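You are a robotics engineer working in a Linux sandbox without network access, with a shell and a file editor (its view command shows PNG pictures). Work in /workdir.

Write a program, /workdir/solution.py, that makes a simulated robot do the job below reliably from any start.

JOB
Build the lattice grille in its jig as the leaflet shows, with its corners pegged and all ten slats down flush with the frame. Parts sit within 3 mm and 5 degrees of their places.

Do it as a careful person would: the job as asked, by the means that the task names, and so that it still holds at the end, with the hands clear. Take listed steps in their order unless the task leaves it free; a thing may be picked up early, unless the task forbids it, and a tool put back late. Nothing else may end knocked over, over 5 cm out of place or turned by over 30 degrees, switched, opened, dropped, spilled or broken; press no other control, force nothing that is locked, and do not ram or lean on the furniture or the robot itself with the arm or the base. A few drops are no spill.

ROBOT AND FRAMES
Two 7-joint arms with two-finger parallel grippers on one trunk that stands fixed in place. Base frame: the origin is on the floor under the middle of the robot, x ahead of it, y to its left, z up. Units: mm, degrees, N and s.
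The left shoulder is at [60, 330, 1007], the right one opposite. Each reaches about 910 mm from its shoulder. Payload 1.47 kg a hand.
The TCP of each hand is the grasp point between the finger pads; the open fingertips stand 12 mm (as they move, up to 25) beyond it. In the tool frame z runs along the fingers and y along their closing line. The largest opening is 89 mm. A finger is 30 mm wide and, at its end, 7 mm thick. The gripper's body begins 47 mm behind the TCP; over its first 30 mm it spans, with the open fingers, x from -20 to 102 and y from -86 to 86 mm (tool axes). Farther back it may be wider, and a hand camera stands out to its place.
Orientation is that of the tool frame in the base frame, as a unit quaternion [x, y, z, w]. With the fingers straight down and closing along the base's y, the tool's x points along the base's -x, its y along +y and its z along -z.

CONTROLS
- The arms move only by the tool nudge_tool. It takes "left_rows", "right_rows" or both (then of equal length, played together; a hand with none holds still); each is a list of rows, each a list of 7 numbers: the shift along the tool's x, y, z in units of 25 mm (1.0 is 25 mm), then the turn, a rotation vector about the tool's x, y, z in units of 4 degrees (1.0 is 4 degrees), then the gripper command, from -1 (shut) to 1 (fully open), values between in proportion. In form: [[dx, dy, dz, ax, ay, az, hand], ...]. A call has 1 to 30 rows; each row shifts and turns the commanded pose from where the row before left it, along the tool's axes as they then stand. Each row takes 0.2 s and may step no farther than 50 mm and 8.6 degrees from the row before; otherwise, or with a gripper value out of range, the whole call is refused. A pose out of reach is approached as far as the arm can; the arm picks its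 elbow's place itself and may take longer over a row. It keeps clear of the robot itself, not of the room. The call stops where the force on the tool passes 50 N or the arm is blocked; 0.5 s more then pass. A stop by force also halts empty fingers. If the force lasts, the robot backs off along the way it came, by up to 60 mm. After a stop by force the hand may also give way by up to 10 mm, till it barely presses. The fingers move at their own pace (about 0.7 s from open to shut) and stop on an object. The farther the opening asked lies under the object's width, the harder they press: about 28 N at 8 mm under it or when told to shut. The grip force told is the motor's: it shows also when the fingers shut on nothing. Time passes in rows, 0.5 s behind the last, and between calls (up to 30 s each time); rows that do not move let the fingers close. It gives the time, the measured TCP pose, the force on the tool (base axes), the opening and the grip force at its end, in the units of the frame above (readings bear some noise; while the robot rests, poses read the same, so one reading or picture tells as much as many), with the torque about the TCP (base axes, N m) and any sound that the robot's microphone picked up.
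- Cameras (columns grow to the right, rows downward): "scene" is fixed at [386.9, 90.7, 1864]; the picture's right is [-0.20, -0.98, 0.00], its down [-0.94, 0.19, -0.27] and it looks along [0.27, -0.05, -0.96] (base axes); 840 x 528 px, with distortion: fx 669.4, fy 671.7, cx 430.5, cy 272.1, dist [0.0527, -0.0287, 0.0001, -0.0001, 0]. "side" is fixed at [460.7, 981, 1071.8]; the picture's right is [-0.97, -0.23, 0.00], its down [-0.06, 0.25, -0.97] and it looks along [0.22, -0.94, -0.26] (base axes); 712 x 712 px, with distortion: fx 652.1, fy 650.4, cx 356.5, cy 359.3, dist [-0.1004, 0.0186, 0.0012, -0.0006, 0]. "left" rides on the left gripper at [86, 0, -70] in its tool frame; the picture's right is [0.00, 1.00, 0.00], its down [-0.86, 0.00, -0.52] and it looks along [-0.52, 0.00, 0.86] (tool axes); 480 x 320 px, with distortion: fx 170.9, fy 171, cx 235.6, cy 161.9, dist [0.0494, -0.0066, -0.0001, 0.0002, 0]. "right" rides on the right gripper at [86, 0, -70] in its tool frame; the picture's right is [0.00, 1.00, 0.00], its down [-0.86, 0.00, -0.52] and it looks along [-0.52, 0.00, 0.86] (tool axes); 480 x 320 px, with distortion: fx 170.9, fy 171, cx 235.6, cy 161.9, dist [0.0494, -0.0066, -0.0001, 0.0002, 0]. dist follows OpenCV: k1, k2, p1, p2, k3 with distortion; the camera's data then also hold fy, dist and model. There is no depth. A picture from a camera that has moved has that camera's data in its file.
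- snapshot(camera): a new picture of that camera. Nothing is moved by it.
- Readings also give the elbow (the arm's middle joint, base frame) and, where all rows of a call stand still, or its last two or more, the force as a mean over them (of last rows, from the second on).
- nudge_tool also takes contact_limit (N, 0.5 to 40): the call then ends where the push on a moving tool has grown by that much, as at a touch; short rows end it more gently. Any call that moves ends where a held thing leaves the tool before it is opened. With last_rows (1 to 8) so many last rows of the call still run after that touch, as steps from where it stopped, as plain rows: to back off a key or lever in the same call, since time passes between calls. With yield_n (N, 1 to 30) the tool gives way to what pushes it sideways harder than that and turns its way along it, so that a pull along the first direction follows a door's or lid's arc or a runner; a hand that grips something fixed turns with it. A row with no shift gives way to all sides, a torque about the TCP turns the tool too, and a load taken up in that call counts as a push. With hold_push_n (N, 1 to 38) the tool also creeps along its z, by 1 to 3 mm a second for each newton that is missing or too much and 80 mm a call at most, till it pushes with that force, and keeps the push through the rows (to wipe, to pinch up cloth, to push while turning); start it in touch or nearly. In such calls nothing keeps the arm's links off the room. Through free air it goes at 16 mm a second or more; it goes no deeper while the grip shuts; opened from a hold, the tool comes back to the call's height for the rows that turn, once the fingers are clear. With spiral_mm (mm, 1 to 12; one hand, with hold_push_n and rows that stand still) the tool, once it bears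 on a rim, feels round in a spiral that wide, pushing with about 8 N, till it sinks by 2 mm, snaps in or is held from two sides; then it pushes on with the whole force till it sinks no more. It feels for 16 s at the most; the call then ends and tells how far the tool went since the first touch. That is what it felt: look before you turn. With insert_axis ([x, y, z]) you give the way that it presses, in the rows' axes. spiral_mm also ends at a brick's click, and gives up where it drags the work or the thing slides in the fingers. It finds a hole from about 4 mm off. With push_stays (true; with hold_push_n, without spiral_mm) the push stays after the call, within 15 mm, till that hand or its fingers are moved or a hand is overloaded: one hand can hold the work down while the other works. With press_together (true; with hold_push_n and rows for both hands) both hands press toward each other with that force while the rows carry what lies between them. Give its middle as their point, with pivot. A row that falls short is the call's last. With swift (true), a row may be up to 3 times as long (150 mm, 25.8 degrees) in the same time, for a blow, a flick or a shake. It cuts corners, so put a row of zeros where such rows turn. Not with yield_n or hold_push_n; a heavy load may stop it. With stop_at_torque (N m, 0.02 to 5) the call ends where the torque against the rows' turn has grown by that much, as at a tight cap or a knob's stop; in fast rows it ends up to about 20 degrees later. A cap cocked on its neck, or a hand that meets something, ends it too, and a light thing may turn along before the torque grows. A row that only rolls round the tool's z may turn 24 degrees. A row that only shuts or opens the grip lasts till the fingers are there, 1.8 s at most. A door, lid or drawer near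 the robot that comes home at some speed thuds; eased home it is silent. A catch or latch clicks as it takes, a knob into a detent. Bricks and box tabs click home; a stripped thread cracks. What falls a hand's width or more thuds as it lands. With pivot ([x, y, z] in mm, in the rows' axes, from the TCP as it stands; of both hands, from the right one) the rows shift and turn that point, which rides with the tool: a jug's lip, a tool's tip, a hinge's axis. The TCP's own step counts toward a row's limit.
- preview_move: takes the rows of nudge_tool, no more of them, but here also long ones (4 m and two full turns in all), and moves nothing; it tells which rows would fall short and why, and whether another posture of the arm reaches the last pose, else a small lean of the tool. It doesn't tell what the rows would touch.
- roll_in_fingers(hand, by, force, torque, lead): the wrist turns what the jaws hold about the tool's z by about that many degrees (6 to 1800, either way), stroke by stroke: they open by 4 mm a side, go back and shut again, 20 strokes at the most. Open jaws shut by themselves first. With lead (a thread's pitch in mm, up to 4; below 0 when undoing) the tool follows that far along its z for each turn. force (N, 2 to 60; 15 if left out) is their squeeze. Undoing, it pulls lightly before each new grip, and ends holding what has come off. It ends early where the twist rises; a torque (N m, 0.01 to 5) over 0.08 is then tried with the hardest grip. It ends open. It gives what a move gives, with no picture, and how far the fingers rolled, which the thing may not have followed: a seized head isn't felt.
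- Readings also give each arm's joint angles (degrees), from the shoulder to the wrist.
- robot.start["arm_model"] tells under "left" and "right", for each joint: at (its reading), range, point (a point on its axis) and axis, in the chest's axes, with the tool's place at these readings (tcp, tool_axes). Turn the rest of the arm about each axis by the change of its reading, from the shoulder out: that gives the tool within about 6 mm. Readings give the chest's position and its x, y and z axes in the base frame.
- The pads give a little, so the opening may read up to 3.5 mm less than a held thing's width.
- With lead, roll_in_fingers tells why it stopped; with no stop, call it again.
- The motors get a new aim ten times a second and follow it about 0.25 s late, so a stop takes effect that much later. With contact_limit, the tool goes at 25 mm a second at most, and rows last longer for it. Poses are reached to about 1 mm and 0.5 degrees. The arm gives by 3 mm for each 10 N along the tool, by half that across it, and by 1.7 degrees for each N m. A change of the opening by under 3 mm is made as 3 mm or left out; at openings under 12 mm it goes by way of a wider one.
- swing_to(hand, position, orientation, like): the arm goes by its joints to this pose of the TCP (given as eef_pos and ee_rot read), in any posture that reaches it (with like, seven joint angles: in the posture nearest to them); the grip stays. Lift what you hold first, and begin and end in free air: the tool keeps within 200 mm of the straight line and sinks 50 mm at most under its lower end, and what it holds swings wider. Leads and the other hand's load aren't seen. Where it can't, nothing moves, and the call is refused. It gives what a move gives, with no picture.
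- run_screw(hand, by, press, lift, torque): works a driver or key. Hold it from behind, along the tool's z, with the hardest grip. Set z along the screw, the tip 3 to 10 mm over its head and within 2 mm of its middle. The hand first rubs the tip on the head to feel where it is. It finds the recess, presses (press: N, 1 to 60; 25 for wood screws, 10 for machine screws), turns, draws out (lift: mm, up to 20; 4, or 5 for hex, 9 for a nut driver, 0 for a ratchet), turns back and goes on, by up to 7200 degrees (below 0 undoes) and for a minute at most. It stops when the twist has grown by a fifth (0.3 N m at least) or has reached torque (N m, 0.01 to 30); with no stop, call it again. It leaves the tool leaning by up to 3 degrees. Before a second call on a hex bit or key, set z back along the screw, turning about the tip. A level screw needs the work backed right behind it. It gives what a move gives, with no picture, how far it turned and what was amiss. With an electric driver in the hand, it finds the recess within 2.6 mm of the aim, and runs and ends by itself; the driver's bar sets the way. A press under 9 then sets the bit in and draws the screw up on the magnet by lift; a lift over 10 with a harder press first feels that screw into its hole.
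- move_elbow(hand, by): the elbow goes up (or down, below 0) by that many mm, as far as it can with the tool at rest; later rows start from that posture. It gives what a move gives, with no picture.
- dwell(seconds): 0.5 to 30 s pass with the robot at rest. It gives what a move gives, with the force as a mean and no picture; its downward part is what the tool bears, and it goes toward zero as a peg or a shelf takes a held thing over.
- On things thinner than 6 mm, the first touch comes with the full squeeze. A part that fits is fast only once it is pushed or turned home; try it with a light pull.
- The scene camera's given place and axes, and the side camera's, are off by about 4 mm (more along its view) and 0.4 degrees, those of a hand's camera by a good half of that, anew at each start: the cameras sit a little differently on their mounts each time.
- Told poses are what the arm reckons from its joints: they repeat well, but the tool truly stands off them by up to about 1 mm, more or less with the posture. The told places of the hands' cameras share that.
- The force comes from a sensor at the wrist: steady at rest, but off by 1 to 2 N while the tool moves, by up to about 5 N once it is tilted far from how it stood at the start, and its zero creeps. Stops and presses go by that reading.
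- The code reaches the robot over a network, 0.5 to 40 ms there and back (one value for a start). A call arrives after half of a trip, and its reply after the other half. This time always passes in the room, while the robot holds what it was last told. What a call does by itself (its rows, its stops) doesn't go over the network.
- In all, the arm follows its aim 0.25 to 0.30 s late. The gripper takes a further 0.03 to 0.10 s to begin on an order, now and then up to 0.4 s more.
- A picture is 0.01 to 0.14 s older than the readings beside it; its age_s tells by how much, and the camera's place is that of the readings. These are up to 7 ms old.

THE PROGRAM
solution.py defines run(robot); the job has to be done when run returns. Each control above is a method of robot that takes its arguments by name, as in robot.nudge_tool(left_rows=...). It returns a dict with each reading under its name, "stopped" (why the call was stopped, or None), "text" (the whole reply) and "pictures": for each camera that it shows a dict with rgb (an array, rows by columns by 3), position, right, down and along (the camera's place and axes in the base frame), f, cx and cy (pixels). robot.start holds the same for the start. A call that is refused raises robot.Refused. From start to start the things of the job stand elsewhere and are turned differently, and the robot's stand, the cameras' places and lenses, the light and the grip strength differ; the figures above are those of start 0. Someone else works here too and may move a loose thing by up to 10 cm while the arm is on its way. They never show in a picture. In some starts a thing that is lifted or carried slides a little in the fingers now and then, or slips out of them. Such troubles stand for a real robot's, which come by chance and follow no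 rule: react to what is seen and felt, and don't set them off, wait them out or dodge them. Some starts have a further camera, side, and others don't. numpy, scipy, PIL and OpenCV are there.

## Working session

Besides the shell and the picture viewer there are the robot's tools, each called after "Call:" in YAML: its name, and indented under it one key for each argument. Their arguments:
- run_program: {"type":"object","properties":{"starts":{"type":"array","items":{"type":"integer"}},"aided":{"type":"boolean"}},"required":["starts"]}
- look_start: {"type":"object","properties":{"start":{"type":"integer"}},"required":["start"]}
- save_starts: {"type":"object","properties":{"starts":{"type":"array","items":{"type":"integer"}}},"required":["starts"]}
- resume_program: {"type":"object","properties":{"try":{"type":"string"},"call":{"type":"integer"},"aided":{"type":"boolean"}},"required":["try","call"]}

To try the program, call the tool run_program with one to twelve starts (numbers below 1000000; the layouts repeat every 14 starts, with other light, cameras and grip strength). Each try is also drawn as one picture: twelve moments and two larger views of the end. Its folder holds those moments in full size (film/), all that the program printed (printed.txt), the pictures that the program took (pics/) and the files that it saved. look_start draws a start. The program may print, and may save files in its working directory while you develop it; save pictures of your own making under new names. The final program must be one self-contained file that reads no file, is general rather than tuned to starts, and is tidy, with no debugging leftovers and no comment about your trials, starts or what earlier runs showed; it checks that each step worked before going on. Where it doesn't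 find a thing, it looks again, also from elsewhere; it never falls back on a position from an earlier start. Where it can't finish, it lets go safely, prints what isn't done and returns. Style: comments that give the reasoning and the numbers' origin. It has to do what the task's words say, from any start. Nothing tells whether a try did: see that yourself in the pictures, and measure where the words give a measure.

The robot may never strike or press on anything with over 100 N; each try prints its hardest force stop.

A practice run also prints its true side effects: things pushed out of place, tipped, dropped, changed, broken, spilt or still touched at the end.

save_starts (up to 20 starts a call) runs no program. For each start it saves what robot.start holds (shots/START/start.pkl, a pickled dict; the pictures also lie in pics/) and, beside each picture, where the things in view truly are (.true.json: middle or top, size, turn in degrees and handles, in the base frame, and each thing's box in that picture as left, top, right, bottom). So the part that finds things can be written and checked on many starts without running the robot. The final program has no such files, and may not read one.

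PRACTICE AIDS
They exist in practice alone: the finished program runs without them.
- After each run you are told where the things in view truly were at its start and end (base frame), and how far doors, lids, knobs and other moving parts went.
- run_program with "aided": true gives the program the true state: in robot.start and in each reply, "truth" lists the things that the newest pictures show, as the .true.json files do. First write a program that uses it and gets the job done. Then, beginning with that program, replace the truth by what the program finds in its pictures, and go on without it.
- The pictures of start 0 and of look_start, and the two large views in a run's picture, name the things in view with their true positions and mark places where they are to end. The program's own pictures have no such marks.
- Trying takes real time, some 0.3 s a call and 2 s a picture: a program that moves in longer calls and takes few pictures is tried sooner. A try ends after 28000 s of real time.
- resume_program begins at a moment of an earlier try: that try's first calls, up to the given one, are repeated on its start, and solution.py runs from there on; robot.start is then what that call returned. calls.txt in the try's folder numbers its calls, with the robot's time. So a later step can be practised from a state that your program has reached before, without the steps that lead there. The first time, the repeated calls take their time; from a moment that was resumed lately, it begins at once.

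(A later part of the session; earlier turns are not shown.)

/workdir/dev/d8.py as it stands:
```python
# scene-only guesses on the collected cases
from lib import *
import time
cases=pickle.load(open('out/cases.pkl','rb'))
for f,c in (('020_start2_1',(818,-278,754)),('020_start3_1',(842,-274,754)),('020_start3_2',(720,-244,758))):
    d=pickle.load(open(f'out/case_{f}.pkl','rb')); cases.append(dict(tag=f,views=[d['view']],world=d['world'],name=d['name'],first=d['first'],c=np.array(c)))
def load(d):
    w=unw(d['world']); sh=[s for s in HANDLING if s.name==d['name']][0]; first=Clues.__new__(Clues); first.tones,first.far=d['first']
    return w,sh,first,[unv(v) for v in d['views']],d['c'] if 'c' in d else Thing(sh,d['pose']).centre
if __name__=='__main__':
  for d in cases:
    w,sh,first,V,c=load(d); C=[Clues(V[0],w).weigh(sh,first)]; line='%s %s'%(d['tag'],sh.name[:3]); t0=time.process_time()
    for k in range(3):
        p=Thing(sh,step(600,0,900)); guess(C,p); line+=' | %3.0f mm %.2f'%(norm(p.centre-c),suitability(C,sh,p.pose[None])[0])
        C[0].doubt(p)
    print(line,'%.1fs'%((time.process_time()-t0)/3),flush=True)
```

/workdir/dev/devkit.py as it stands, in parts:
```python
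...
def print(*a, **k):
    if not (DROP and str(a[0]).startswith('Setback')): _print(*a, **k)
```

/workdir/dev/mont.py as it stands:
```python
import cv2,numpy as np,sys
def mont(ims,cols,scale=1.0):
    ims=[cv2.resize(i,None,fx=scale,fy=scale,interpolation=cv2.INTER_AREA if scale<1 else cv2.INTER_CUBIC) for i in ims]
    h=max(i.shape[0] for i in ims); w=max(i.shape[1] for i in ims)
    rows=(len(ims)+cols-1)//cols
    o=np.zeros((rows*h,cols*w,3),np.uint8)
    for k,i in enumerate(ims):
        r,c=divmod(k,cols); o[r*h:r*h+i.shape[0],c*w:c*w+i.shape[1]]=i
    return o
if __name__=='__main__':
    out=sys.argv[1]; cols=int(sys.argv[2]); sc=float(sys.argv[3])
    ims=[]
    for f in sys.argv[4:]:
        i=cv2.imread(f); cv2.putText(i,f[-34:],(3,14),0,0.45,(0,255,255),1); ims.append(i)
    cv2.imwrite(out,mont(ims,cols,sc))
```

```bash
cd /workdir/dev; sed -n '331,$p' src/70_job.py; cat devkit.py build.py
```

```text
        if not meeting:
            raise Trouble("can't be handed over as it is held", part)
        pose, grasp = meeting
        note('hand over', giver.name, describe(grasp), six(pose))  #DEV

        def tool(height):
            return inv(taker.bias) @ part.pose @ stepped(grasp.pose, grasp.pivot, (0, 0, height))

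        taker.opening = grasp.opening
        taker.stand_by()
        giver.travel(pose)
        taker.travel(raised(tool(130), 40))
        for height, slid in (50, 1), (grasp.depth + 6, 0.4):
            taker.move(tool(height + 10), tool(height), stride=15)
            self.watch(giver, slid)
            taker.trim_aim()
        taker.move(tool(grasp.depth + 3), tool(0), stride=4, contact_limit=4)
        if norm(between(taker.pose, tool(0))) > 2.5:
            raise Trouble("can't be reached by the other hand", part)
        hold = inv(part.pose) @ taker.bias @ taker.pose
        taker.take(part, grasp)
        giver.let_go(90)
        part.pivot = grasp.pivot
        note('  taken', between(hold, taker.hold))  #DEV
        giver.stand_by()

    def seat(self, arm, nominal):
        """Thread the load into its seat, by sight and touch, and let it go."""
        part, helper, rim = arm.load, self.other(arm), HANDLING[arm.load.shape].rim
        tilt = least_tilt(arm, nominal)
        note('seat', part.shape.name, arm.name, 'tilt', tilt_of(tilt).round())  #DEV

        def tool(height, x=0, y=0):
            place = self.true_seat(part.shape, nominal) @ step(x, y, height)
            return inv(arm.bias) @ place @ tilt @ arm.hold

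        helper.stand_by()
        arm.travel(tool(rim))
        across = tool(rim)[:3, 1]
        helper.travel(helper.vantage(Thing(part.shape, raised(nominal, rim + 10)),
                                     lambda way: abs(way @ across), arm, [arm.aim, tool(0)]))
        self.watch(arm)
        tilt = least_tilt(arm, nominal, spare=-1.5)
        if tilt is None:
            return      # it has moved so far in the fingers that it needs another grip
        arm.trim_aim()
        arm.move(tool(rim + 18), stride=12)
        dip = 14 if part.shape is PEG else 5      # a peg that misses gives way unseen, at first
        for x, y in TRIES:
            arm.move(tool(rim + 3), contact_limit=5)
            self.watch(arm, 0.4)
            note('  above', between(self.true_seat(part.shape, nominal), part.pose))  #DEV
            arm.trim_aim()
            arm.move(tool(rim + 3, x, y))
            arm.move(tool(rim - dip, x, y), stride=2, contact_limit=4)
            self.watch(arm, 0.4)
            note('  dipped', between(self.true_seat(part.shape, nominal), part.pose), arm.force)  #DEV
            if offsets(part, nominal)[:, 2].max() < rim - dip + 3:
                break
        else:
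            raise Trouble("doesn't go into its seat", part)
        # A tilted part would jam farther down; let go, it rights itself and drops.
        if tilt_of(tilt) < 2.5:
            lowest = offsets(part, nominal)[:, 2].min()
            arm.move(raised(arm.aim, -lowest), stride=3, contact_limit=4)
        arm.let_go()
        self.press_home(part, nominal, self.look_with_both(arm))

    def press_home(self, part, nominal, views=()):
        """See that the part is down in its seat, and press on it where it stands proud."""
        for force in 12, 25, 38, None:
            if not (views and self.shows_in_seat(views, part, nominal)):
                views = self.tie(self.look_round(Thing(part.shape, nominal), (80, 180, -80)))
                if not self.shows_in_seat(views, part, nominal):
                    raise Trouble("is not in its seat", part)
            heights, views = offsets(part, nominal)[:, 2], ()
            if heights.max() < PROUD:
                part.pose = nominal @ step(*FLAT * between(nominal, part.pose))
                self.built[part], self.tried = nominal, []
                return
            # The more it is cocked, the nearer to its high end.
            x = np.clip(np.diff(heights)[0] / 15, -0.35, 0.35) * part.shape.size[0]
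            point = part.at(x, 0, part.shape.size[2])
            arm = self.nearest_arm(point)
            pose = next(filter(arm.can_work, fingertip_poses(arm, point, part.frame[:3, 1])), None)
            if force is None or pose is None:
                raise Trouble("doesn't go down in its seat", part)
            note('press', arm.name, heights, force)  #DEV
            self.make_room(arm, point)
            arm.opening = 0
            arm.travel(pose)
            arm.move(raised(pose, 3), contact_limit=5)
            arm.move(raised(pose, -heights.max() - force / 3), stride=1.5, contact_limit=force)
            arm.move(raised(arm.aim, 30))

    def set_down(self, arm, place):
        """Stand a bar on the jig's board."""
        part, tool = arm.load, place @ least_tilt(arm, place) @ arm.hold
        self.other(arm).stand_by()
        arm.travel(tool)
        arm.move(raised(tool, -2), stride=4, contact_limit=4)
        arm.let_go()
        part.pose = place

    def lay_down(self, arm):
        """Lay a load that isn't held as it should be in the middle of the jig, by touch."""
        part = arm.load
        crosswise = part.shape in (RAIL, WALNUT_SLAT, PEG)
        point = self.jig.at(-25 * crosswise, 0, BOARD + 10)
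        poses = np.array([arm.leaning(point, *angles)
                          for angles in grid(range(0, 51, 5), row(29, 10), row(7, 10))])
        poses = poses[arm.can_work(poses)]
        # Level, and lying as it would in the grille, so that what is built carries it.
        way = self.jig.pose[:3, int(crosswise)]
        turns = poses[:, :3, :3] @ arm.pose[:3, :3].T
        pose = poses[(3 * abs(turns @ part.axis @ way) + turns[:, 2] @ part.frame[:3, 2]).argmax()]
        self.other(arm).stand_by()
        arm.travel(pose)
        arm.move(pose, stride=3, contact_limit=3)
        arm.let_go()

    def push(self, part, places):
        """Nudge a part that is out of reach or hemmed in, with the shut fingers."""
        plan = best_push(self.arms, part, places, self.besides(part))
        if not plan:
            raise Trouble(f"a {part.shape.name} lies where no hand can get at it")
        arm, start, end, shift = plan
        note('push', arm.name, shift, 'lean %.0f %.0f' % (180 - tilt_of(start), 180 - tilt_of(end)))  #DEV
        start, end = inv(part.pose) @ start, inv(part.pose) @ end
        self.make_room(arm, part.centre)
        arm.opening = 60
        arm.travel(part.pose @ start)
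        self.sight(arm, part, 12)
        arm.grip(0)
        arm.move(raised(part.pose @ start, 15), contact_limit=6)
        arm.move(part.pose @ start, stride=3, contact_limit=4)
        arm.move(arm.aim @ inv(start) @ end, stride=5, contact_limit=6)
        arm.move(step(*-2 * unit(shift)) @ arm.aim)
        part.pose = step(*shift) @ part.pose
        self.lose(part)

    def vacancies(self):
        """The seats that are still empty, in the leaflet's order: (shape, pose)."""
        seats = [(shape, self.jig.pose @ seat) for shape, seat in SEATS]
        return [(shape, seat) for shape, seat in seats if not is_among(seat, self.built.values())]

    def places(self, part, seats):
        """Where the part may be put next, with the cost of each place."""
        shape, others = part.shape, self.besides(part)
        places = [(seats[0] @ step(rz=turn), 0) for turn in shape.turns]
        if shape is PEG:
            # Only one arm reaches a far corner; in the other, a peg serves a near one.
            return places + [(seats[-1] @ step(rz=turn), OTHER_SEAT_COST) for turn in shape.turns]
        stops = [Thing(shape, self.jig.pose @ stop) for stop in STOPOVERS if shape in BARS]
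        picks = [best_pick(self.arms, stop, places, others) for stop in stops
                 if not Thing(shape, raised(stop.pose, 6)).touches(others, 5)]
        return places + [(pick.part.pose, pick.cost + STOPOVER_COST) for pick in picks if pick]

    def carry_on(self, arm, seats):
        """Take the load to its seat, or a step nearer to it."""
        places = self.places(arm.load, seats)
        _, [number] = prospects(arm, arm.load.shape, arm.hold[None], arm.grasp.quarters, places)
        if arm.grasp.quarters == MAKESHIFT:
            raise Trouble("has to be laid down and taken anew", arm.load)
        if number < 0:
            self.hand_over(arm, places)
        elif is_among(places[number][0], seats):
            self.seat(arm, places[number][0])
        else:
            self.set_down(arm, places[number][0])

    def fetch(self, shape, seats):
        """Get hold of a part for one of the seats."""
        parts = [part for part in self.loose() if part.shape is shape]
        parts = [part for part in parts if part in self.strays] or parts
        picks = [best_pick(self.arms, part, self.places(part, seats), self.besides(part), self.tried)
                 for part in parts]
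        for (part, pick), seat, turn in itertools.product(zip(parts, picks), seats, shape.turns):
            # It may have fallen into a seat, or so far into one that it can only go on down.
            miss = abs(between(seat @ step(rz=turn), part.pose))
            if (miss < [3, 3, PROUD if pick else 20, 20, 8, 16]).all():
                return self.press_home(part, seat @ step(rz=turn))
        if any(picks):
            pick = min(filter(None, picks), key=lambda pick: pick.cost)
            note('pick', pick.arm.name, describe(pick.grasp), pick.cost.round(1))  #DEV
            return self.pick(pick.arm, pick.part, pick.grasp)
        part = min(parts, key=lambda part: part.centre[0])
        return self.push(part, self.places(part, seats))

    def advance(self):
        """Do whatever comes next."""
        if self.lost:
            self.strays.add(self.locate())
            return
        self.keep_over(TRAVEL_HEIGHT)
        shape = self.vacancies()[0][0]
        seats = [seat for kind, seat in self.vacancies() if kind is shape]
        for arm in self.arms:
            if arm.load:
                self.carry_on(arm, seats)
                return
        self.fetch(shape, seats)

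    def free_hands(self):
        """Lay down whatever is still held."""
        self.keep_over(TRAVEL_HEIGHT + 35)      # it may hang lower than is known
        for arm in self.arms:
            if arm.load:
                try:
                    self.lay_down(arm)
                except Trouble as trouble:
                    print(f"Setback: {trouble}.")

    def build(self):
        steps = collections.Counter()
        while self.vacancies():
            if not any(arm.load for arm in self.arms): checkpoint(self)  #DEV
            if len(self.built) >= UPTO: return  #DEV
            steps[len(self.built)] += 1
            if steps[len(self.built)] > MOST_STEPS:
                raise Trouble(f"the next {self.vacancies()[0][0].name} keeps going wrong")
            try:
                self.advance()
            except Trouble as trouble:
                note('TROUBLE', trouble)  #DEV
                if not trouble.part:
                    raise
                print(f"Setback: {trouble}.")
                self.free_hands()
                self.lose(trouble.part)

    def inspect(self):
        """Look the whole grille over once more: a later part may have lifted an earlier one."""
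        views = self.tie([
            self.look_from(arm, arm.leaning(self.jig.at(x, 70 * arm.side, 130), 25))
            for arm, x in zip(self.arms, (-110, 0))])
        for part, nominal in self.built.items():
            if part.shape is not PEG:      # nothing touches them once they are in
                self.press_home(part, nominal, views)


def run(robot):
    job = Job(robot)
    try:
        if not restore(job):  #DEV
            job.calibrate()  #DEV
            job.survey()  #DEV
        job.calibrate()  #FINAL
        job.survey()  #FINAL
        job.build()
        if UPTO < 99: return  #DEV
        job.inspect()
        print("The grille is built: frame pegged, all ten slats flush.")
    except (Trouble, robot.Refused) as trouble:
        note('GAVE UP', trouble)  #DEV
        missing = collections.Counter(shape.name for shape, _ in job.vacancies())
        print(f"Not finished: {trouble}.")
        for name, count in missing.items():
            print(f"Not built in: {count} x {name}.")
        job.free_hands()
    for arm in job.arms:
        arm.park()
# ---- dev only ----
import pickle as _pk, os as _os, time as _tm
np.set_printoptions(precision=2, suppress=True, linewidth=200)
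class Spy:
    now = None
    def __init__(s, robot):
        s.r = robot; s.start = robot.start; s.Refused = robot.Refused; s.log = [('start', {}, robot.start)]; s.last = dict(robot.start); Spy.now = s
    def __getattr__(s, n):
        def call(**k):
            r = getattr(s.r, n)(**k); s.log.append((n, k, r)); s.last.update(r)
            if 'thud' in r.get('text', ''): note('   THUD')
            if r.get('stopped'): note('   STOP', r['stopped'][11:18] + (' touch' if 'as was asked' in r['stopped'] else r['stopped'][18:200]))
            return r
        return call
    def save(s): _pk.dump(s.log, open('log.pkl', 'wb'))
def note(*a): print('[%d]' % (len(Spy.now.log) - 1 if Spy.now else 0), *a, file=open('notes.txt', 'a') if Spy.now else None)
def truth(thing):
    c = thing.at(0, 0, thing.shape.size[2] / 2); T = [t for t in Spy.now.last.get('truth', []) if thing.shape.name in t['name']]
    if not T: return ''
    t = min(T, key=lambda t: norm(t['centre'] - c)); return 'true%s y%d t%d' % (t['centre'] - c, t['yaw'], t['tilt'])
def show(view, things, others, tag=''):
    im = cv2.resize(view.rgb[..., ::-1].astype(np.uint8), None, fx=2, fy=2, interpolation=cv2.INTER_CUBIC); out = []
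    for t in things:
        o = Outline(view, t, others)
        if len(o):
            m, f = o.measure(1.5); ok = f & (abs(m) < 1)
            for p, k in zip(o.pixels, ok): cv2.circle(im, tuple(((p + .5) * 2 - .5).round().astype(int).tolist()), 1, (0, 255, 255) if k else (0, 0, 255), -1)
            out.append('%d/%.2f/%.2f' % (len(o), ok.mean(), np.median(abs(m[f])) if f.any() else 9))
        else: out.append('-')
    _os.makedirs('seen', exist_ok=True); show.n = getattr(show, 'n', 0) + 1
    cv2.imwrite('seen/%03d%s.jpg' % (show.n, tag), im); return '#%d %s' % (show.n, out[0])
def six(p): return between(np.eye(4), p)
def preset(robot):
    job = Job(robot); job.jig.pose = step(734.83, 20.2, 739.85, rz=.04)
    job.arms[0].mount.pose = step(0.24, -0.21, -2.02, -0.04, 0.07, 0.12); job.arms[1].mount.pose = step(1.53, 2.75, 0.54, 0.03, -0.06, -0.22)
    return job
_SH = {s.name: s for s in (RAIL, STILE, PEG, MAPLE_SLAT, WALNUT_SLAT, JIG, BENCH, PEG_BLOCK, MAPLE_RACK, WALNUT_RACK)}
RESUME, UPTO = None, 99
def state(job): return dict(world=[(t.shape.name, t.pose, t in job.strays, job.built.get(t)) for t in job.world], lost=packw(job.lost), first=job.first_sight and (job.first_sight.tones.astype(np.float16), job.first_sight.far.astype(np.float16)) if not hasattr(job, 'ff') else job.ff, tried=job.tried, holes=job.holes, mounts=[m.pose for m in (job.scene_mount, job.arms[0].mount, job.arms[1].mount)], aims=[(a.aim, a.opening) for a in job.arms])
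def checkpoint(job):
    n = len(Spy.now.log) - 1 + (RESUME[1] if RESUME else 0); _pk.dump(state(job), open('cp%d.pkl' % n, 'wb')); note('== checkpoint', n, 'built', len(job.built))
    if not hasattr(job, 'ff'): job.ff = _os.path.abspath('cp%d.pkl' % n)
def restore(job, f=None):
    if not RESUME and not f: return False
    d = _pk.load(open(f or '/workdir/runs/%s/cp%d.pkl' % RESUME, 'rb')); job.world = []
    for name, pose, stray, built in d['world']:
        t = Thing(_SH[name], pose); job.world.append(t)
        if stray: job.strays.add(t)
        if built is not None: job.built[t] = built
    job.bench, job.jig = job.world[:2]; job.lost = [Thing(_SH[a], p) for a, p in d['lost']]; job.tried = d['tried']; job.holes = d.get('holes') or [t.pose @ step(x, 0, PEG_FLOOR) for t in job.world if t.shape is PEG_BLOCK for x in row(4, PEG_PITCH)] + [job.jig.pose @ q for k, q in SEATS if k is PEG]
    first = _pk.load(open(d['first'], 'rb'))['first'] if isinstance(d['first'], str) else d['first']
    job.first_sight = Clues.__new__(Clues); job.first_sight.tones, job.first_sight.far = (a.astype(np.float32) for a in first)
    for m, p in zip((job.scene_mount, job.arms[0].mount, job.arms[1].mount), d['mounts']): m.pose = p
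    for a, (p, o) in zip(job.arms, d['aims']): a.aim, a.opening = p, o
    return True
def describe(g):
    M = (inv(g.pivot) @ g.pose @ inv(DOWN))[:3, :3]; roll, mp, _ = Rotation.from_matrix(M).as_euler('XYZ', degrees=True)
    return 'q%d s%.0f t%.0f p%.0f r%.0f d%.0f' % (g.quarters, g.pivot[0, 3] / 33.4, g.pivot[0, 0], -mp, roll, g.depth)
def packv(v): return dict(rgb=v.rgb.astype(np.uint8), matrix=v.matrix, distortion=v.distortion, pose=v.pose, screens=[(s.shape.boxes, s.pose) for s in v.screens])
def packw(w): return [(t.shape.name, t.pose) for t in w]
DROP, SEED = {}, 0      # shape name -> chance per long carry
_init = Job.__init__
def _job_init(self, robot): _init(self, robot); Spy.job = self
Job.__init__ = _job_init
def _nudge(s, **k):
    call = s.__getattr__('nudge_tool'); h = 'left' if 'left_rows' in k else 'right'; arm = s.job.arms[h == 'right']; rows = k[h + '_rows']
    if 'rng' not in s.__dict__: s.rng = np.random.default_rng(SEED + int(1000 * abs(s.start['left_eef_pos'][0]))); s.dropped = []
    if arm.load and len(k) == 1 and norm(np.sum(rows, 0)[:3]) > 3 and arm.load not in s.dropped and s.rng.random() < DROP.get(arm.load.shape.name.split()[0], 0):
        n = int(s.rng.integers(2, max(3, int(len(rows) * s.rng.choice([0.5, 1]))))); rows = [list(r) for r in rows[:n + 2]]; s.dropped.append(arm.load)
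        for r in rows[n:]: r[6] = float(2 * (arm.grasp.width + 16) / OPEN - 1)
        note('   TEST DROP', arm.load.shape.name, n, len(k[h + '_rows'])); call(**{h + '_rows': rows})
        return dict(call(**{h + '_rows': [[0] * 6 + [-1]]}), stopped='the held thing left the tool')
    return call(**k)
Spy.nudge_tool = _nudge
_build = Job.build
def _go_on(self):
    while True:
        try: return _build(self)
        except Trouble as t:
            shape, seat = self.vacancies()[0]
            if not DROP or shape in BARS: raise
            note('GAVE UP ON ONE', t); self.free_hands(); self.lost = []
            for p in self.loose():
                if p in self.strays and p.shape is shape: self.built[p] = step(z=-1000)
            self.built[Thing(shape, seat)] = seat
Job.build = _go_on
_print = print
def print(*a, **k):
    if not (DROP and str(a[0]).startswith('Setback')): _print(*a, **k)
"""build.py [experiment.py] [NAME=value] | final"""
import glob,sys,re
src=''.join(open(f).read() for f in sorted(glob.glob('/workdir/dev/src/[1-9]*.py')))
if sys.argv[1:]==['final']:
    src=''.join(l for l in src.splitlines(True) if '#DEV' not in l).replace('  #FINAL','').rstrip()+'\n'
else:
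    src=''.join(l for l in src.splitlines(True) if '#FINAL' not in l)
    src+=open('/workdir/dev/devkit.py').read()
    for f in sys.argv[1:]: src+=f+'\n' if '=' in f else open(f).read()
    src+='''
_run = run
def run(robot):
    spy = Spy(robot)
    try: _run(spy)
    except Exception:
        import traceback; note(traceback.format_exc(limit=-3))
    finally: spy.save(); note('cpu %.0f' % _tm.process_time(), 'time', spy.last['time'])
'''
compile(src,'s','exec'); open('/workdir/solution.py','w').write(src); print(len(src.splitlines()),'lines')
```

```bash
cd /workdir/dev; cat m.sh z.sh n.sh; ls ../runs | tail -5; sed -n 1,75p ../runs/025_start10/notes.txt | cut -c1-260
```

```text
#!/bin/bash
# the main events of a run
/workdir/dev/n.sh $1 | grep -v "above\|gap\|checkpoint\|${3:-held\|sight\|dipped}" | sed -E 's/ #[0-9]+ [0-9]+\/[0-9.]+\/[0-9.]+//2g; s/true\[-?[0-9]{2,3}\..*//' | cut -c1-150 | head -${2:-50}
#!/bin/bash
# a run in one paragraph
/workdir/dev/n.sh $1 | python3 -c "
import sys,re
out=[]; last=0
for l in sys.stdin:
    m=re.match(r'\[(\d+)\] ?(.*)',l)
    if not m: out.append(l.strip()); continue
    n,t=m.groups(); w=t.split()
    if t.startswith('=='):
        if int(w[-1])!=last: last=int(w[-1]); out.append('|%d'%last)
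    elif t.startswith('pick'):
        if w[2]!='q0': out.append('pick:'+w[1][0]+w[2])
    elif t.startswith('TEST'): out.append('DROP')
    elif 'held thing left' in t: out.append('SLIP')
    elif t.startswith('TROUBLE'):
        if 'slipped' not in t: out.append('[%s]%s;'%(n,t[11:]))
    elif t.startswith('locate'):
        c=re.search(r'\[(.*?)\]',t).group(1).split(); out.append('loc%s(%s t%s)'%('' if 'True' in t else 'FAIL',','.join('%.0f'%float(x) for x in c),re.search(r'tilt (\d+)',t).group(1)))
    elif t.startswith(('hand','push','press','SHORT','THUD')): out.append(w[0]+('[%s]'%n if w[0] in ('SHORT','press') else ''))
    elif t.startswith('STOP') and 'touch' not in t: out.append('[%s]%s'%(n,t[:90]))
    elif t.startswith(('GAVE','review','Trace','cpu')): out.append('[%s]%s'%(n,t[:70]))
print(' '.join(out))"
#!/bin/bash
# print the notes of a run, compactly
d=$(ls -d /workdir/runs/${1:-}* | tail -1); sed -E 's/ +/ /g; s/\[ /[/g; s/ \]/]/g; s/([ [\/-])0\./\1./g' $d/notes.txt
024_start5
024_start9
025_start10
025_start11
025_start12
[22]    STOP row 11  touch
[42]    STOP row 10  touch
[43] jig [734.25  19.04 740.12   0.    -0.    -0.07] [array([-1.07, -1.23,  3.13, -0.18,  0.16, -0.05]), array([-1.37, -0.26, -0.85, -0.12, -0.12,  0.02])] [748.57 749.27] [0.97 0.97]
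[47] survey #1 279/0.97/0.11
[47] == checkpoint 47 built 0
[47] pick left q0 s0 t1 p5 r-0 d18 40.8
[51] sight rail [-0.3  -0.38 -0.4   0.    0.    0.27] #2 264/1.00/0.14 [0.98 0.93] true[0.36 0.73 0.28] y0 t0
[54] sight rail [-0.07 -0.53  0.01  0.    0.    0.  ] #3 235/1.00/0.20 [0.97 0.92] true[0.44 1.26 0.27] y0 t0
[56]   gap 24.1 [-0.2  0.4  0.4]
[57]    TEST DROP rail 9 14
[59] TROUBLE the rail has slipped out of the fingers
[59] == checkpoint 59 built 0
[73] locate rail True [722.07 118.8  773.98] yaw 61 tilt 5 [[0.39, 0.96, 0.92], [0.39, 0.84, 0.56]] #4 254/0.99/0.26 #5 281/0.95/0.21 #6 280/0.97/0.18 #7 275/0.96/0.22 true[-0.07  1.2   1.02] y61 t5
[73] == checkpoint 73 built 0
[73] pick left q0 s1 t-1 p20 r3 d18 37.8
[76] sight rail [ 0.18  0.03  0.91  0.    0.   -0.06] #8 213/1.00/0.19 [0.97 0.92] true[-0.13  1.03  0.11] y61 t5
[79] sight rail [-0.09  0.03 -0.14  0.    0.    0.03] #9 176/1.00/0.21 [0.97 0.88] true[-0.06  1.1   0.25] y61 t5
[81]   gap 24.1 [-0.6 -0.1  0.8]
[82] seat rail left tilt 17.0
[87]   held [ 0.2  -0.55 -0.09 -1.89  0.38 -0.13] #10 108/0.97/0.24 #11 120/0.71/0.14 [0.78 0.85]
[92]   held [-0.05  0.06 -0.21  1.08 -0.25  0.14] #12 113/1.00/0.29 #13 165/0.96/0.12 [0.96 0.92]
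[92]   above [  0.39  -0.73  12.32 -16.12   0.16  -0.06]
[97]   held [ 0.02  0.19 -0.09  0.24  0.01  0.08] #14 114/0.99/0.25 #15 163/0.99/0.12 [0.97 0.93]
[97]   dipped [ -0.4   -0.71   4.93 -15.27   0.08   0.  ] [ 0.8 -0.3  0.5]
[102]   placed [-0.48 -0.93 -0.35 -0.02 -0.04  0.08] #16 197/0.91/0.13 #17 232/0.93/0.17 [0.86 0.88] [0.92 0.84] true[0.43 0.57 0.43] y90 t0
[102] == checkpoint 102 built 1
[102] pick left q0 s0 t1 p10 r0 d18 0.0
[106] sight rail [-0.18 -0.54 -0.31  0.    0.    0.26] #18 285/1.00/0.14 [0.98 0.92] true[0.47 1.17 0.19] y0 t0
[109] sight rail [-0.24 -0.05 -0.33  0.    0.   -0.  ] #19 233/1.00/0.21 [0.97 0.91] true[0.71 1.23 0.52] y0 t0
[111]   gap 24.1 [ 0.  -0.2  0. ]
[112] seat rail left tilt 0.0
[112]    TEST DROP rail 7 14
[114] TROUBLE the rail has slipped out of the fingers
[114] == checkpoint 114 built 1
[129] locate rail True [693.59 125.18 764.29] yaw 111 tilt 69 [[0.4, 0.78, 0.82], [0.49, 0.5, 0.27]] #20 299/0.84/0.28 #21 288/0.77/0.25 #22 231/0.94/0.14 #23 255/0.68/0.08 true[0.41 0.82 0.71] y-69 t68
[129] == checkpoint 129 built 1
[129] pick left q1 s2 t-1 p10 r-0 d18 82.2
[132] sight rail [-0.25 -0.18  0.41  0.    0.    0.01] #24 155/0.95/0.08 [0.92 0.67] true[0.15 0.99 0.29] y-69 t68
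[135] sight rail [ 0.88  0.17 -0.06  0.    0.   -0.02] #25 153/0.93/0.10 [0.9  0.67] true[0.63 0.23 0.36] y-69 t68
[137]   gap 28.1 [-0.3 -0.3  0.6]
[138] hand over left q0 s0 t1 p10 r0 d18 [566.08  56.09 923.97 135.9  -14.1  -20.21]
[144]   held [ 0.34 -0.5   0.28 -1.97 -0.08  0.18] #26 16/0.94/0.10 #27 105/0.65/0.29 [0.88 0.28]
[148]   held [ 0.25  0.06 -0.02 -0.34  0.08 -0.06] #28 16/1.00/0.18 #29 89/0.39/0.20 [0.6  0.21]
[150]   gap 24.1 [ 0.1 -0.1 -0.5]
[152]   taken [ 0.16  0.73 -0.29  0.01 -0.02 -0.18]
[153] seat rail right tilt 0.0
[159]   held [ 0.04 -0.87 -1.22 -0.67  0.12 -0.21] #30 103/0.52/0.29 #31 153/0.79/0.14 [0.73 0.46]
[164]   held [ 0.35  0.32 -0.48  0.02  0.27 -0.01] #32 112/0.56/0.12 #33 142/0.86/0.08 [0.78 0.51]
[164]   above [ 0.04 -0.14 11.61 -0.09  0.45 -0.22]
[169]   held [ 0.1   0.14  0.13  0.36 -0.19  0.05] #34 114/0.57/0.14 #35 129/0.84/0.11 [0.79 0.45]
[169]   dipped [-0.12 -0.12  4.51  0.57 -0.23  0.12] [ 0.5 -0.5 -1.3]
[175]   placed [-0.18  0.06 -0.1   0.    0.06  0.18] #36 229/0.70/0.15 #37 177/0.88/0.09 [0.79 0.18] [0.89 0.71] true[ 1.09 -0.32  0.18] y90 t0
[175] == checkpoint 175 built 2
[175] pick right q0 s0 t-1 p35 r-6 d18 5.5
[179] sight stile [-0.68  1.29  0.03  0.    0.    0.19] #38 138/0.99/0.04 [0.94 0.91] true[-0.01  0.46 -0.14] y-91 t0
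[182] sight stile [ 0.32 -0.18 -0.08  0.    0.   -0.04] #39 133/0.97/0.11 [0.92 0.88] true[ 0.18  0.77 -0.07] y-91 t0
[184]   gap 24.1 [ 0.2 -0.5  2.5]
[185] seat stile right tilt 0.0
[190]   held [-0.14 -0.68 -0.94 -0.62  0.07  0.13] #40 103/1.00/0.24 #41 54/0.94/0.12 [0.94 0.88]
[195]   held [ 0.06 -0.39 -0.04  0.28 -0.23 -0.01] #42 101/1.00/0.21 #43 109/0.85/0.09 [0.91 0.81]
[195]   above [ 0.13 -0.12 16.76 -0.37  0.13  0.07]
[200]   held [ 0.34  0.18 -0.06  0.15  0.07  0.02] #44 101/1.00/0.20 #45 130/0.80/0.08 [0.86 0.83]
[200]   dipped [-0.17  0.01  8.93  0.03 -0.12  0.05] [ 0.  -0.5 -0.8]
[206]   placed [-0.36 -0.   -0.17  0.03  0.06 -0.07] #46 171/1.00/0.28 #47 166/0.84/0.10 [0.96 0.9 ] [0.83 0.7 ] true[0.25 0.95 0.25] y180 t0
[206] == checkpoint 206 built 3
[206] pick right q0 s0 t1 p10 r18 d18 9.0
[210] sight stile [-0.21  1.26 -0.06  0.    0.    0.24] #48 216/0.88/0.11 [0.82 0.87] true[ 0.68  0.73 -0.05] y-81 t0
[213] sight stile [ 0.07 -0.48 -0.04  0.    0.   -0.07] #49 234/0.81/0.15 [0.72 0.88] true[ 1.14  0.88 -0.02] y-81 t0
[216]   gap 24.1 [ 0.  -0.4  3.6]
[217] seat stile right tilt 0.0
[222]   held [-0.8  -0.83 -1.72 -0.24  0.06  0.11] #50 127/0.76/0.39 #51 92/0.92/0.21 [0.83 0.68]
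[227]   held [-0.06 -0.13  0.06  0.52  0.53  0.04] #52 116/0.94/0.28 #53 141/0.89/0.11 [0.89 0.83]
[227]   above [-0.36  0.45 17.25  0.31  0.41  0.01]
[232]   held [ 0.02  0.    0.01 -0.01  0.01  0.  ] #54 119/0.92/0.29 #55 136/0.86/0.12 [0.86 0.84]
[232]   dipped [ 0.27 -0.25  8.77 -0.08  0.11 -0.01] [-0.3 -0.6 -0.6]
```

```bash
cd /workdir/dev; grep -n '^\[34[6-9][0-9]\]\|^\[35[01][0-9]\]' ../runs/025_start10/notes.txt | cut -c1-300 | head -50; df -h /workdir | tail -1; du -sh ../runs
```

```text
1364:[3471] locate walnut slat True [638.95 261.6  743.5 ] yaw 147 tilt 92 [[1.05, 0.98, 0.92], [1.05, 0.98, 0.92]] #1096 145/0.91/0.49 #1097 235/0.95/0.16 #1098 253/1.00/0.16 #1099 152/0.99/0.18 true[0.05 0.4  0.5 ] y-33 t90
1365:[3471] == checkpoint 3471 built 17
1366:[3471] pick left q1 s2 t-1 p10 r-0 d6 94.6
1367:[3474] sight walnut slat [-0.38  0.12  0.08  0.    0.    0.13] #1100 182/0.98/0.28 [0.96 0.85] true[-0.21  0.7   0.42] y-33 t90
1368:[3477] sight walnut slat [ 0.11  0.48  0.41  0.    0.   -0.12] #1101 174/0.97/0.31 [0.95 0.86] true[0.14 1.05 0.01] y-33 t90
1369:[3479]   gap 24.1 [-0.6 -1.   1.1]
1370:[3480] hand over left q0 s0 t1 p10 r0 d12 [567.88  58.25 926.47 135.9  -14.1  -20.21]
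1371:[3486]   held [-0.4  -0.39 -0.1   0.34  0.23  0.36] #1102 49/0.88/0.26 #1103 98/0.80/0.33 [0.77 0.78]
1372:[3490]   held [ 0.01 -0.27 -0.01 -0.03  0.    0.03] #1104 50/0.88/0.19 #1105 83/0.63/0.29 [0.64 0.76]
1373:[3492]   gap 8.4 [-2.3 -1.4  0.2]
1374:[3494]   taken [ 0.15 -0.01 -0.31 -0.03 -0.17  0.22]
1375:[3495] seat walnut slat right tilt 0.0
1376:[3500]   held [-0.03  0.13  4.04  0.01  6.03  0.12] #1106 63/0.81/0.34 #1107 2/0.00/9.00 [0.73 0.  ]
1377:[3502]    SHORT right [ 11.92   5.55 -25.92  -1.52   1.04  -0.53] [32.7, 53.1, -13.7, 59.9, 29.3, 62.1, -77.6]
1378:[3503]    STOP row 1 ( touch
1379:[3506]   held [-1.21  0.22 -0.82  0.    4.82 -0.36] #1108 66/0.77/0.44 #1109 33/0.70/0.32 [0.72 0.27]
1380:[3506]   above [ 2.79 -7.78 70.29 -1.8   3.73 -0.41]
1381:[3507]    STOP row 1 (right hand): the force on the tool passed its limit at 105 N (the readings are from after the stop); the commanded pose is now the measured one
1382:[3508]    STOP row 5 ( touch
1383:[3511]   held [ 2.16 -0.01  4.39 -0.01  0.56  0.03] #1110 63/0.68/0.14 #1111 89/0.33/0.20 [0.48 0.35]
1384:[3511]   dipped [-0.04 -0.75 33.68 -0.1   0.54  0.03] [-3.  -1.2  0.2]
1385:[3512]    STOP row 1 ( touch
1386:[3515]   held [ 0.67 -0.11  6.6  -0.02  4.68 -0.04] #1112 61/0.67/0.23 #1113 84/0.57/0.23 [0.58 0.56]
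1387:[3515]   above [-1.01 -0.86 40.04 -0.06  5.49  0.05]
1388:[3517]    SHORT right [  6.6    2.25 -10.7   -0.38  -0.26  -0.31] [26.7, 52.5, -6.2, 68.5, 36.1, 53.6, -87.7]
1389:[3518]    STOP row 4 ( touch
/dev/vda        252G  6.9G   75G   9% /
5.1G	../runs
```

```bash
cd /workdir/dev; ls -la ../runs/025_start10 | grep -v ' cp' | head; cat > /tmp/a.py <<'E'
import pickle, numpy as np
np.set_printoptions(precision=1, suppress=True, linewidth=200)
L=pickle.load(open('/workdir/runs/025_start10/log.pkl','rb'))
for i in range(3493,3510):
    n,k,r=L[i]
    if 'left_eef_pos' not in r: print(i,n); continue
    print(i,n,[ (a,len(b)) if 'rows' in a else (a,b) for a,b in k.items()], r['left_eef_pos'], r['right_eef_pos'], r['left_wrist_force'], r['right_wrist_force'])
for i in 3497,3502,3507:
    r=L[i][2]; print(i,{a:b for a,b in r.items() if a not in('pictures','text','truth')})
import cv2
ims=[]
for i in 3499,3500,3505,3506:
    for c,p in L[i][2]['pictures'].items(): ims.append(p['rgb'][...,::-1]); print(i,c)
cv2.imwrite('out/a.png',np.vstack([np.hstack(ims[:2]),np.hstack(ims[2:4])]))
pickle.dump([(n,k,{a:b for a,b in r.items() if a not in('pictures',)}) for n,k,r in L],open('out/l025_10.pkl','wb'))
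print([ (i,list(L[i][2].get('pictures',{}))) for i in range(3495,3510)])
E
timeout 300 python /tmp/a.py; grep -n SHORT ../runs/025_start10/notes.txt | cut -c1-200 | head -30; free -g
```

```text
total 769600
drwxr-xr-x  5 agent agent      4096 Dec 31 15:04 .
drwxr-xr-x 42 agent agent      4096 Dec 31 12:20 ..
-rw-r--r--  1 agent agent    108461 Jan  1  1970 calls.txt
drwxr-xr-x  2 agent agent      4096 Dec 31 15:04 film
-rw-r--r--  1 agent agent   1531609 Jan  1  1970 film.png
-rw-r--r--  1 agent agent 779652768 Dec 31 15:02 log.pkl
-rw-r--r--  1 agent agent    145879 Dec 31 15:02 notes.txt
drwxr-xr-x  2 agent agent    106496 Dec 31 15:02 pics
-rw-r--r--  1 agent agent         0 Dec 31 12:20 printed.txt
3493 nudge_tool [('left_rows', 1)] [568.7, 58.6, 927.5] [612.0, -0.5, 909.8] [-1.4, -1.1, 1.8] [-2.7, -1.6, 0.3]
3494 nudge_tool [('left_rows', 10)] [612.1, 110.8, 986.7] [612.1, -0.5, 909.9] [-1.5, -0.9, 1.4] [-2.7, -1.6, 0.1]
3495 nudge_tool [('left_rows', 11)] [560.4, 459.1, 880.0] [612.0, -0.5, 909.9] [-1.2, -1.2, 1.1] [-2.8, -1.6, 0.0]
3496 nudge_tool [('right_rows', 15)] [560.3, 459.9, 880.0] [684.6, 19.4, 873.2] [-0.7, -1.5, 1.1] [-2.6, -2.0, 0.1]
3497 nudge_tool [('left_rows', 21)] [474.9, 48.7, 925.4] [684.5, 19.8, 872.6] [0.2, -1.7, 1.0] [-2.2, -1.8, -0.1]
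3498 dwell [('seconds', 0.8)] [475.4, 48.8, 925.1] [684.5, 19.7, 872.7] [0.0, -1.0, 1.0] [-2.3, -1.8, -0.1]
3499 snapshot
3500 snapshot
3501 nudge_tool [('right_rows', 4)] [474.5, 49.0, 925.5] [689.1, 23.5, 857.4] [0.1, -1.3, 1.1] [-5.1, -0.3, 28.7]
3502 dwell [('seconds', 1.0)] [474.6, 49.0, 925.5] [690.4, 22.5, 857.2] [0.3, -1.2, 1.1] [-2.0, -0.2, 27.6]
3503 nudge_tool [('contact_limit', 5), ('right_rows', 1)] [475.1, 49.0, 925.2] [691.4, 23.7, 858.2] [0.3, -1.5, 1.3] [-2.6, -1.3, 1.8]
3504 dwell [('seconds', 0.8)] [475.1, 49.0, 925.3] [691.7, 22.9, 858.1] [0.1, -1.3, 1.3] [-2.3, -1.4, 2.5]
3505 snapshot
3506 snapshot
3507 nudge_tool [('right_rows', 1)] [475.2, 48.9, 925.2] [685.3, 15.1, 817.9] [0.5, -0.8, 1.3] [-2.9, -1.8, 0.4]
3508 nudge_tool [('contact_limit', 4), ('right_rows', 6)] [475.1, 49.0, 925.2] [686.5, 17.3, 817.4] [0.3, -0.8, 1.2] [-2.5, -1.7, 0.5]
3509 dwell [('seconds', 0.8)] [475.1, 49.0, 925.2] [685.9, 16.0, 817.4] [0.4, -0.9, 1.6] [-3.0, -1.2, 0.2]
3497 {'stopped': None, 'time': 5953.4, 'left_eef_pos': [474.9, 48.7, 925.4], 'left_ee_rot': [-0.122, 0.937, 0.012, 0.326], 'left_wrist_force': [0.2, -1.7, 1.0], 'left_torque': [0.22, 0.21, 0.22], 'left_finger_gap': 34.8, 'left_finger_force': 0.0, 'left_joint angles': [-68.2, 4.7, 111.1, 134.2, -61.6, 38.6, -75.9], 'left_elbow': [106.9, 317.1, 1300.9], 'right_eef_pos': [684.5, 19.8, 872.6], 'right_ee_rot': [0.704, 0.705, 0.061, -0.062], 'right_wrist_force': [-2.2, -1.8, -0.1], 'right_torque': [0.26, -0.32, -0.1], 'right_finger_gap': 8.1, 'right_finger_force': 27.7, 'right_joint angles': [34.5, 56.1, -17.2, 50.8, 24.6, 71.6, -72.1], 'right_elbow': [292.0, -189.0, 1129.0], "left joints allow a turn about the tool's z of": [100.0, -250.0], 'chest position': [-0.0, 0.2, 1007.0], 'chest axes': [[1.0, -0.0001, 0.0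], [0.0001, 1.0, -0.0001], [0.0, 0.0001, 1.0]]}
3502 {'stopped': None, 'time': 5958.8, 'left_eef_pos': [474.6, 49.0, 925.5], 'left_ee_rot': [-0.122, 0.937, 0.012, 0.327], 'left_wrist_force': [0.3, -1.2, 1.1], 'left_mean force': [0.21, -1.07, 1.04], 'left_torque': [0.18, 0.23, 0.19], 'left_finger_gap': 34.8, 'left_finger_force': 0.0, 'left_joint angles': [-68.2, 4.7, 111.1, 134.3, -61.7, 38.6, -75.8], 'left_elbow': [106.9, 316.9, 1300.9], 'right_eef_pos': [690.4, 22.5, 857.2], 'right_ee_rot': [0.698, 0.7, 0.115, -0.094], 'right_wrist_force': [-2.0, -0.2, 27.6], 'right_mean force': [-3.27, -0.21, 28.01], 'right_torque': [0.21, -0.17, -0.09], 'right_finger_gap': 8.1, 'right_finger_force': 28.2, 'right_joint angles': [32.7, 53.0, -13.8, 60.0, 29.3, 61.8, -77.7], 'right_elbow': [289.9, -197.1, 1141.8], 'chest position': [-0.7, -0.2, 1007.0], 'chest axes': [[1.0, 0.0, 0.0006], [0.0, 1.0, 0.0], [-0.0006, 0.0, 1.0]]}
3507 {'stopped': 'stopped in row 1 (right hand): the force on the tool passed its limit at 105 N (the readings are from after the stop); the commanded pose is now the measured one', 'time': 5963.5, 'left_eef_pos': [475.2, 48.9, 925.2], 'left_ee_rot': [-0.122, 0.937, 0.012, 0.326], 'left_wrist_force': [0.5, -0.8, 1.3], 'left_torque': [0.14, 0.27, 0.16], 'left_finger_gap': 34.8, 'left_finger_force': 0.0, 'left_joint angles': [-68.2, 4.7, 111.0, 134.3, -61.6, 38.6, -75.9], 'left_elbow': [106.9, 316.9, 1300.9], 'right_eef_pos': [685.3, 15.1, 817.9], 'right_ee_rot': [0.696, 0.697, 0.121, -0.125], 'right_wrist_force': [-2.9, -1.8, 0.4], 'right_torque': [0.22, -0.37, -0.2], 'right_finger_gap': 8.1, 'right_finger_force': 27.7, 'right_joint angles': [29.9, 54.0, -10.1, 64.3, 31.7, 57.9, -81.9], 'right_elbow': [296.0, -204.9, 1137.0], "right joints allow a turn about the tool's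 z of": [260.0, -120.0], 'chest position': [-0.1, 0.0, 1007.3], 'chest axes': [[1.0, 0.0, 0.0], [0.0, 1.0, 0.0], [0.0, 0.0, 1.0]], 'stops so far': '1, the hardest at 105 N', 'stopped in row 1 (right hand)': 'the force on the tool passed its limit at 105 N (the readings are from after the stop); the commanded pose is now the measured one'}
3499 right
3500 left
3505 right
3506 left
[(3495, []), (3496, []), (3497, []), (3498, []), (3499, ['right']), (3500, ['left']), (3501, []), (3502, []), (3503, []), (3504, []), (3505, ['right']), (3506, ['left']), (3507, []), (3508, []), (3509, [])]
234:[628]    SHORT right [ 4.38 -1.72 -2.98 -0.13  0.3  -0.57] [14.8, 15.8, -60.5, 117.7, 16.8, 55.2, -12.4]
355:[903]    SHORT right [ 3.99  0.54  3.53  0.59  0.26 -0.06] [3.0, 12.8, -48.1, 118.4, 12.6, 53.5, -9.4]
625:[1596]    SHORT left [-1.5  -0.42  9.47  0.19 -0.13  0.16] [-6.0, 78.8, 38.5, 23.6, 18.9, 101.8, -16.0]
696:[1750]    SHORT left [-4.35 -0.76 -2.88 -0.02  0.36 -0.2 ] [4.2, 9.8, -48.6, 120.0, 9.3, 53.4, -6.8]
706:[1776]    SHORT right [-1.75  1.68  4.37  0.2  -0.44  0.41] [10.3, 14.3, -55.9, 118.7, 14.9, 54.7, -10.8]
736:[1837]    SHORT right [-3.89  2.14 -1.74 -0.47  2.25  0.  ] [35.8, 76.8, -28.3, 23.8, 22.5, 71.5, 25.9]
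737:[1839]    SHORT right [-3.05  2.56 -8.92 -0.12  1.91  0.03] [34.5, 78.6, -27.8, 20.0, 22.5, 73.2, 26.4]
740:[1844]    SHORT right [-5.42  3.99 -0.49 -0.13  1.57  0.29] [34.4, 78.6, -27.6, 20.0, 22.7, 73.5, 26.4]
743:[1849]    SHORT right [-5.29  4.68  0.18  0.07  1.31 -0.04] [33.1, 80.3, -26.9, 16.4, 22.4, 75.2, 26.5]
744:[1851]    SHORT right [-4.98  5.21 -7.4   0.17  1.09  0.09] [32.9, 80.6, -26.8, 15.7, 22.5, 75.6, 26.5]
747:[1856]    SHORT right [-6.02  6.7   1.14  0.09  1.01  0.51] [33.6, 79.0, -26.7, 19.1, 22.4, 74.5, 26.4]
750:[1861]    SHORT right [-5.89  7.24  0.93 -0.03  0.78  0.71] [33.6, 79.1, -26.7, 18.9, 22.3, 74.4, 26.5]
751:[1863]    SHORT right [-5.79  5.48 -5.95  0.13  0.78  0.15] [33.4, 73.4, -14.6, 28.8, 10.2, 69.1, 27.4]
754:[1868]    SHORT right [-5.5   4.47  0.73 -0.06  0.23  0.05] [31.8, 78.6, -13.7, 18.8, 9.1, 73.5, 28.2]
757:[1873]    SHORT right [-5.51  4.19  0.99 -0.13  0.05  0.14] [31.8, 78.4, -13.7, 19.1, 9.2, 73.4, 28.2]
876:[2175]    SHORT right [ 2.48 -4.87 -8.19  0.59  0.82 -0.09] [47.3, 65.0, -38.4, 47.7, 32.5, 66.2, 19.8]
981:[2403]    SHORT right [  4.2    0.27 -12.62   0.28   0.39  -0.5 ] [42.0, 71.5, -44.2, 38.7, 39.4, 69.3, 16.1]
996:[2428]    SHORT right [-1.91 -3.49 -1.71  0.12  2.87 -0.33] [34.6, 78.4, -39.2, 22.1, 35.5, 76.2, 21.0]
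999:[2433]    SHORT right [-2.61 -3.48 -1.78  0.12  2.88 -0.3 ] [34.6, 78.4, -39.2, 22.1, 35.5, 76.2, 21.0]
1067:[2639]    SHORT left [ 1.48  5.43 -4.13 -0.6   0.62  0.3 ] [-30.6, 50.4, 60.7, 93.5, 0.8, 36.4, 19.3]
1377:[3502]    SHORT right [ 11.92   5.55 -25.92  -1.52   1.04  -0.53] [32.7, 53.1, -13.7, 59.9, 29.3, 62.1, -77.6]
1388:[3517]    SHORT right [  6.6    2.25 -10.7   -0.38  -0.26  -0.31] [26.7, 52.5, -6.2, 68.5, 36.1, 53.6, -87.7]
1395:[3527]    SHORT right [  7.76   2.4  -10.21  -0.61  -0.08  -0.61] [23.3, 51.8, -2.4, 71.0, 39.7, 51.5, -92.5]
1402:[3537]    SHORT right [ 8.58  2.38 -8.52 -0.51 -0.07 -0.07] [19.6, 51.6, 1.5, 72.9, 43.6, 50.2, -97.1]
1409:[3547]    SHORT right [ 7.95  2.46 -8.79 -0.37 -0.25 -0.37] [15.9, 52.0, 5.2, 74.2, 47.3, 49.9, -102.1]
1416:[3557]    SHORT right [11.19  0.33 -9.61 -0.34  0.2  -0.41] [13.3, 52.5, 8.1, 75.1, 49.9, 49.4, -105.8]
1423:[3569]    SHORT right [-4.43  0.26 -5.95 -0.39  0.27  0.05] [-8.6, 7.7, -34.9, 119.8, 5.0, 53.7, -3.5]
1452:[3643]    SHORT right [  6.45   0.97 -10.54  -0.48   0.38   0.19] [22.3, 51.4, 1.6, 68.1, 27.5, 53.1, -82.2]
1459:[3653]    SHORT right [ 7.9   1.4  -8.67 -0.53 -0.1   0.05] [18.8, 50.7, 5.3, 71.0, 31.3, 50.5, -87.2]
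1466:[3663]    SHORT right [ 7.62  1.11 -7.36 -0.7  -0.05  0.24] [14.1, 50.5, 10.1, 74.2, 36.4, 48.0, -93.5]
               total        used        free      shared  buff/cache   available
Mem:               3           0           2           0           0           3
Swap:              0           0           0
```

View /workdir/dev/out/a.png

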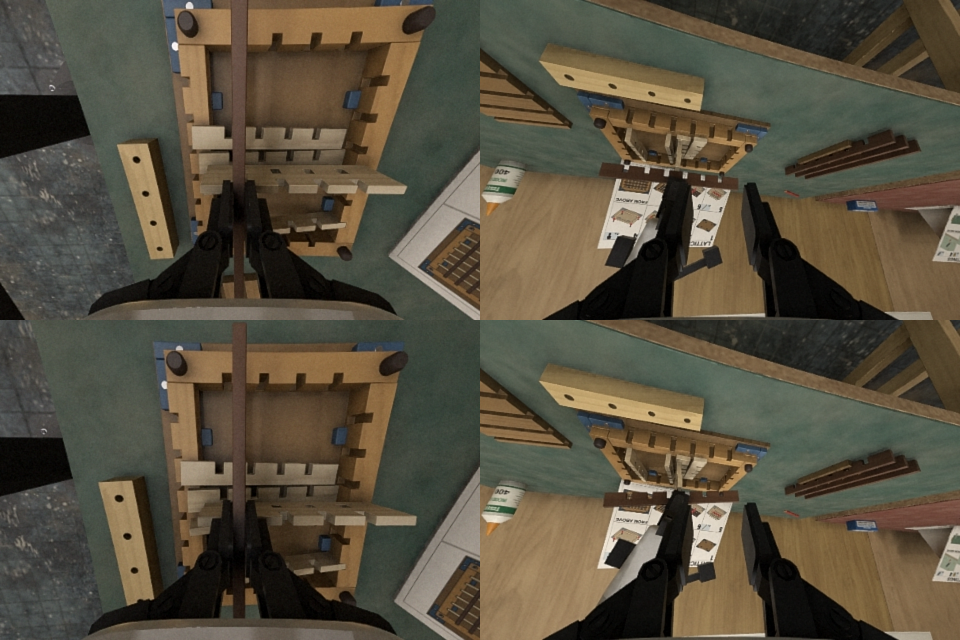

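```bash
cd /workdir/dev; cat crop.py; python - <<'E'
import cv2, numpy as np
ims=[cv2.imread('/workdir/runs/025_start10/seen/%03d.jpg'%i) for i in (21,22,23,36)]
cv2.imwrite('out/a.png',cv2.resize(np.vstack([np.hstack(ims[:2]),np.hstack(ims[2:])]),None,fx=.8,fy=.8,interpolation=cv2.INTER_AREA))
E
cat d10.py; cat keep.py; ls -la out/*.pkl
```

```text
"""crop.py run x0 y0 w h scale cols n..."""
import sys,glob,cv2
from mont import mont
d=sorted(glob.glob('/workdir/runs/%s*'%sys.argv[1]))[-1]; x,y,w,h=map(int,sys.argv[2:6]); ims=[]
for n in sys.argv[8:]:
    i=cv2.imread(glob.glob(d+'/seen/%03d*'%int(n))[0])[y:y+h,x:x+w].copy(); cv2.putText(i,n,(3,22),0,0.8,(255,255,255),2); ims.append(i)
cv2.imwrite('/workdir/dev/out/a.png',mont(ims,int(sys.argv[7]),float(sys.argv[6])))
from d8 import *
sel=sys.argv[1:]; ims=[]
for d in cases[:-3]:
    if sel and d['tag'] not in sel: continue
    w,sh,first,V,c=load(d); C=[Clues(V[0],w).weigh(sh,first)]+[Clues(v,w).weigh(sh) for v in V[1:]]
    p=Thing(sh,step(600,0,900)); guess(C[:1],p); guess(C,p,60); ok=make_out(C[1:],p,w)
    print(d['tag'],sh.name[:3],d['ok'],ok,(p.centre-c).round(1),round(tilt_of(p.pose)),round(tilt_of(d['pose'])),p.worth,flush=True)
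    if sel: ims+=[draw(v,[p],w,1) for v in V[1:4]]
if sel: cv2.imwrite('out/a.png',mont(ims,3))
import atexit
_K={}; _show=show
def show(view,things,others,tag=''):
    r=_show(view,things,others,tag); _K[show.n]=dict(view=packv(view),world=packw(others),k=others.index(things[0])); return r
atexit.register(lambda:_pk.dump(_K,open('/workdir/dev/keep.pkl','wb')))
-rw-r--r-- 1 agent agent   8435932 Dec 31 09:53 out/case_020_start2_1.pkl
-rw-r--r-- 1 agent agent   8435932 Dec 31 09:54 out/case_020_start3_1.pkl
-rw-r--r-- 1 agent agent   8435932 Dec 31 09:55 out/case_020_start3_2.pkl
-rw-r--r-- 1 agent agent 109908039 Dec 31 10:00 out/cases.pkl
-rw-r--r-- 1 agent agent  18837651 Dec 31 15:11 out/l025_10.pkl
```

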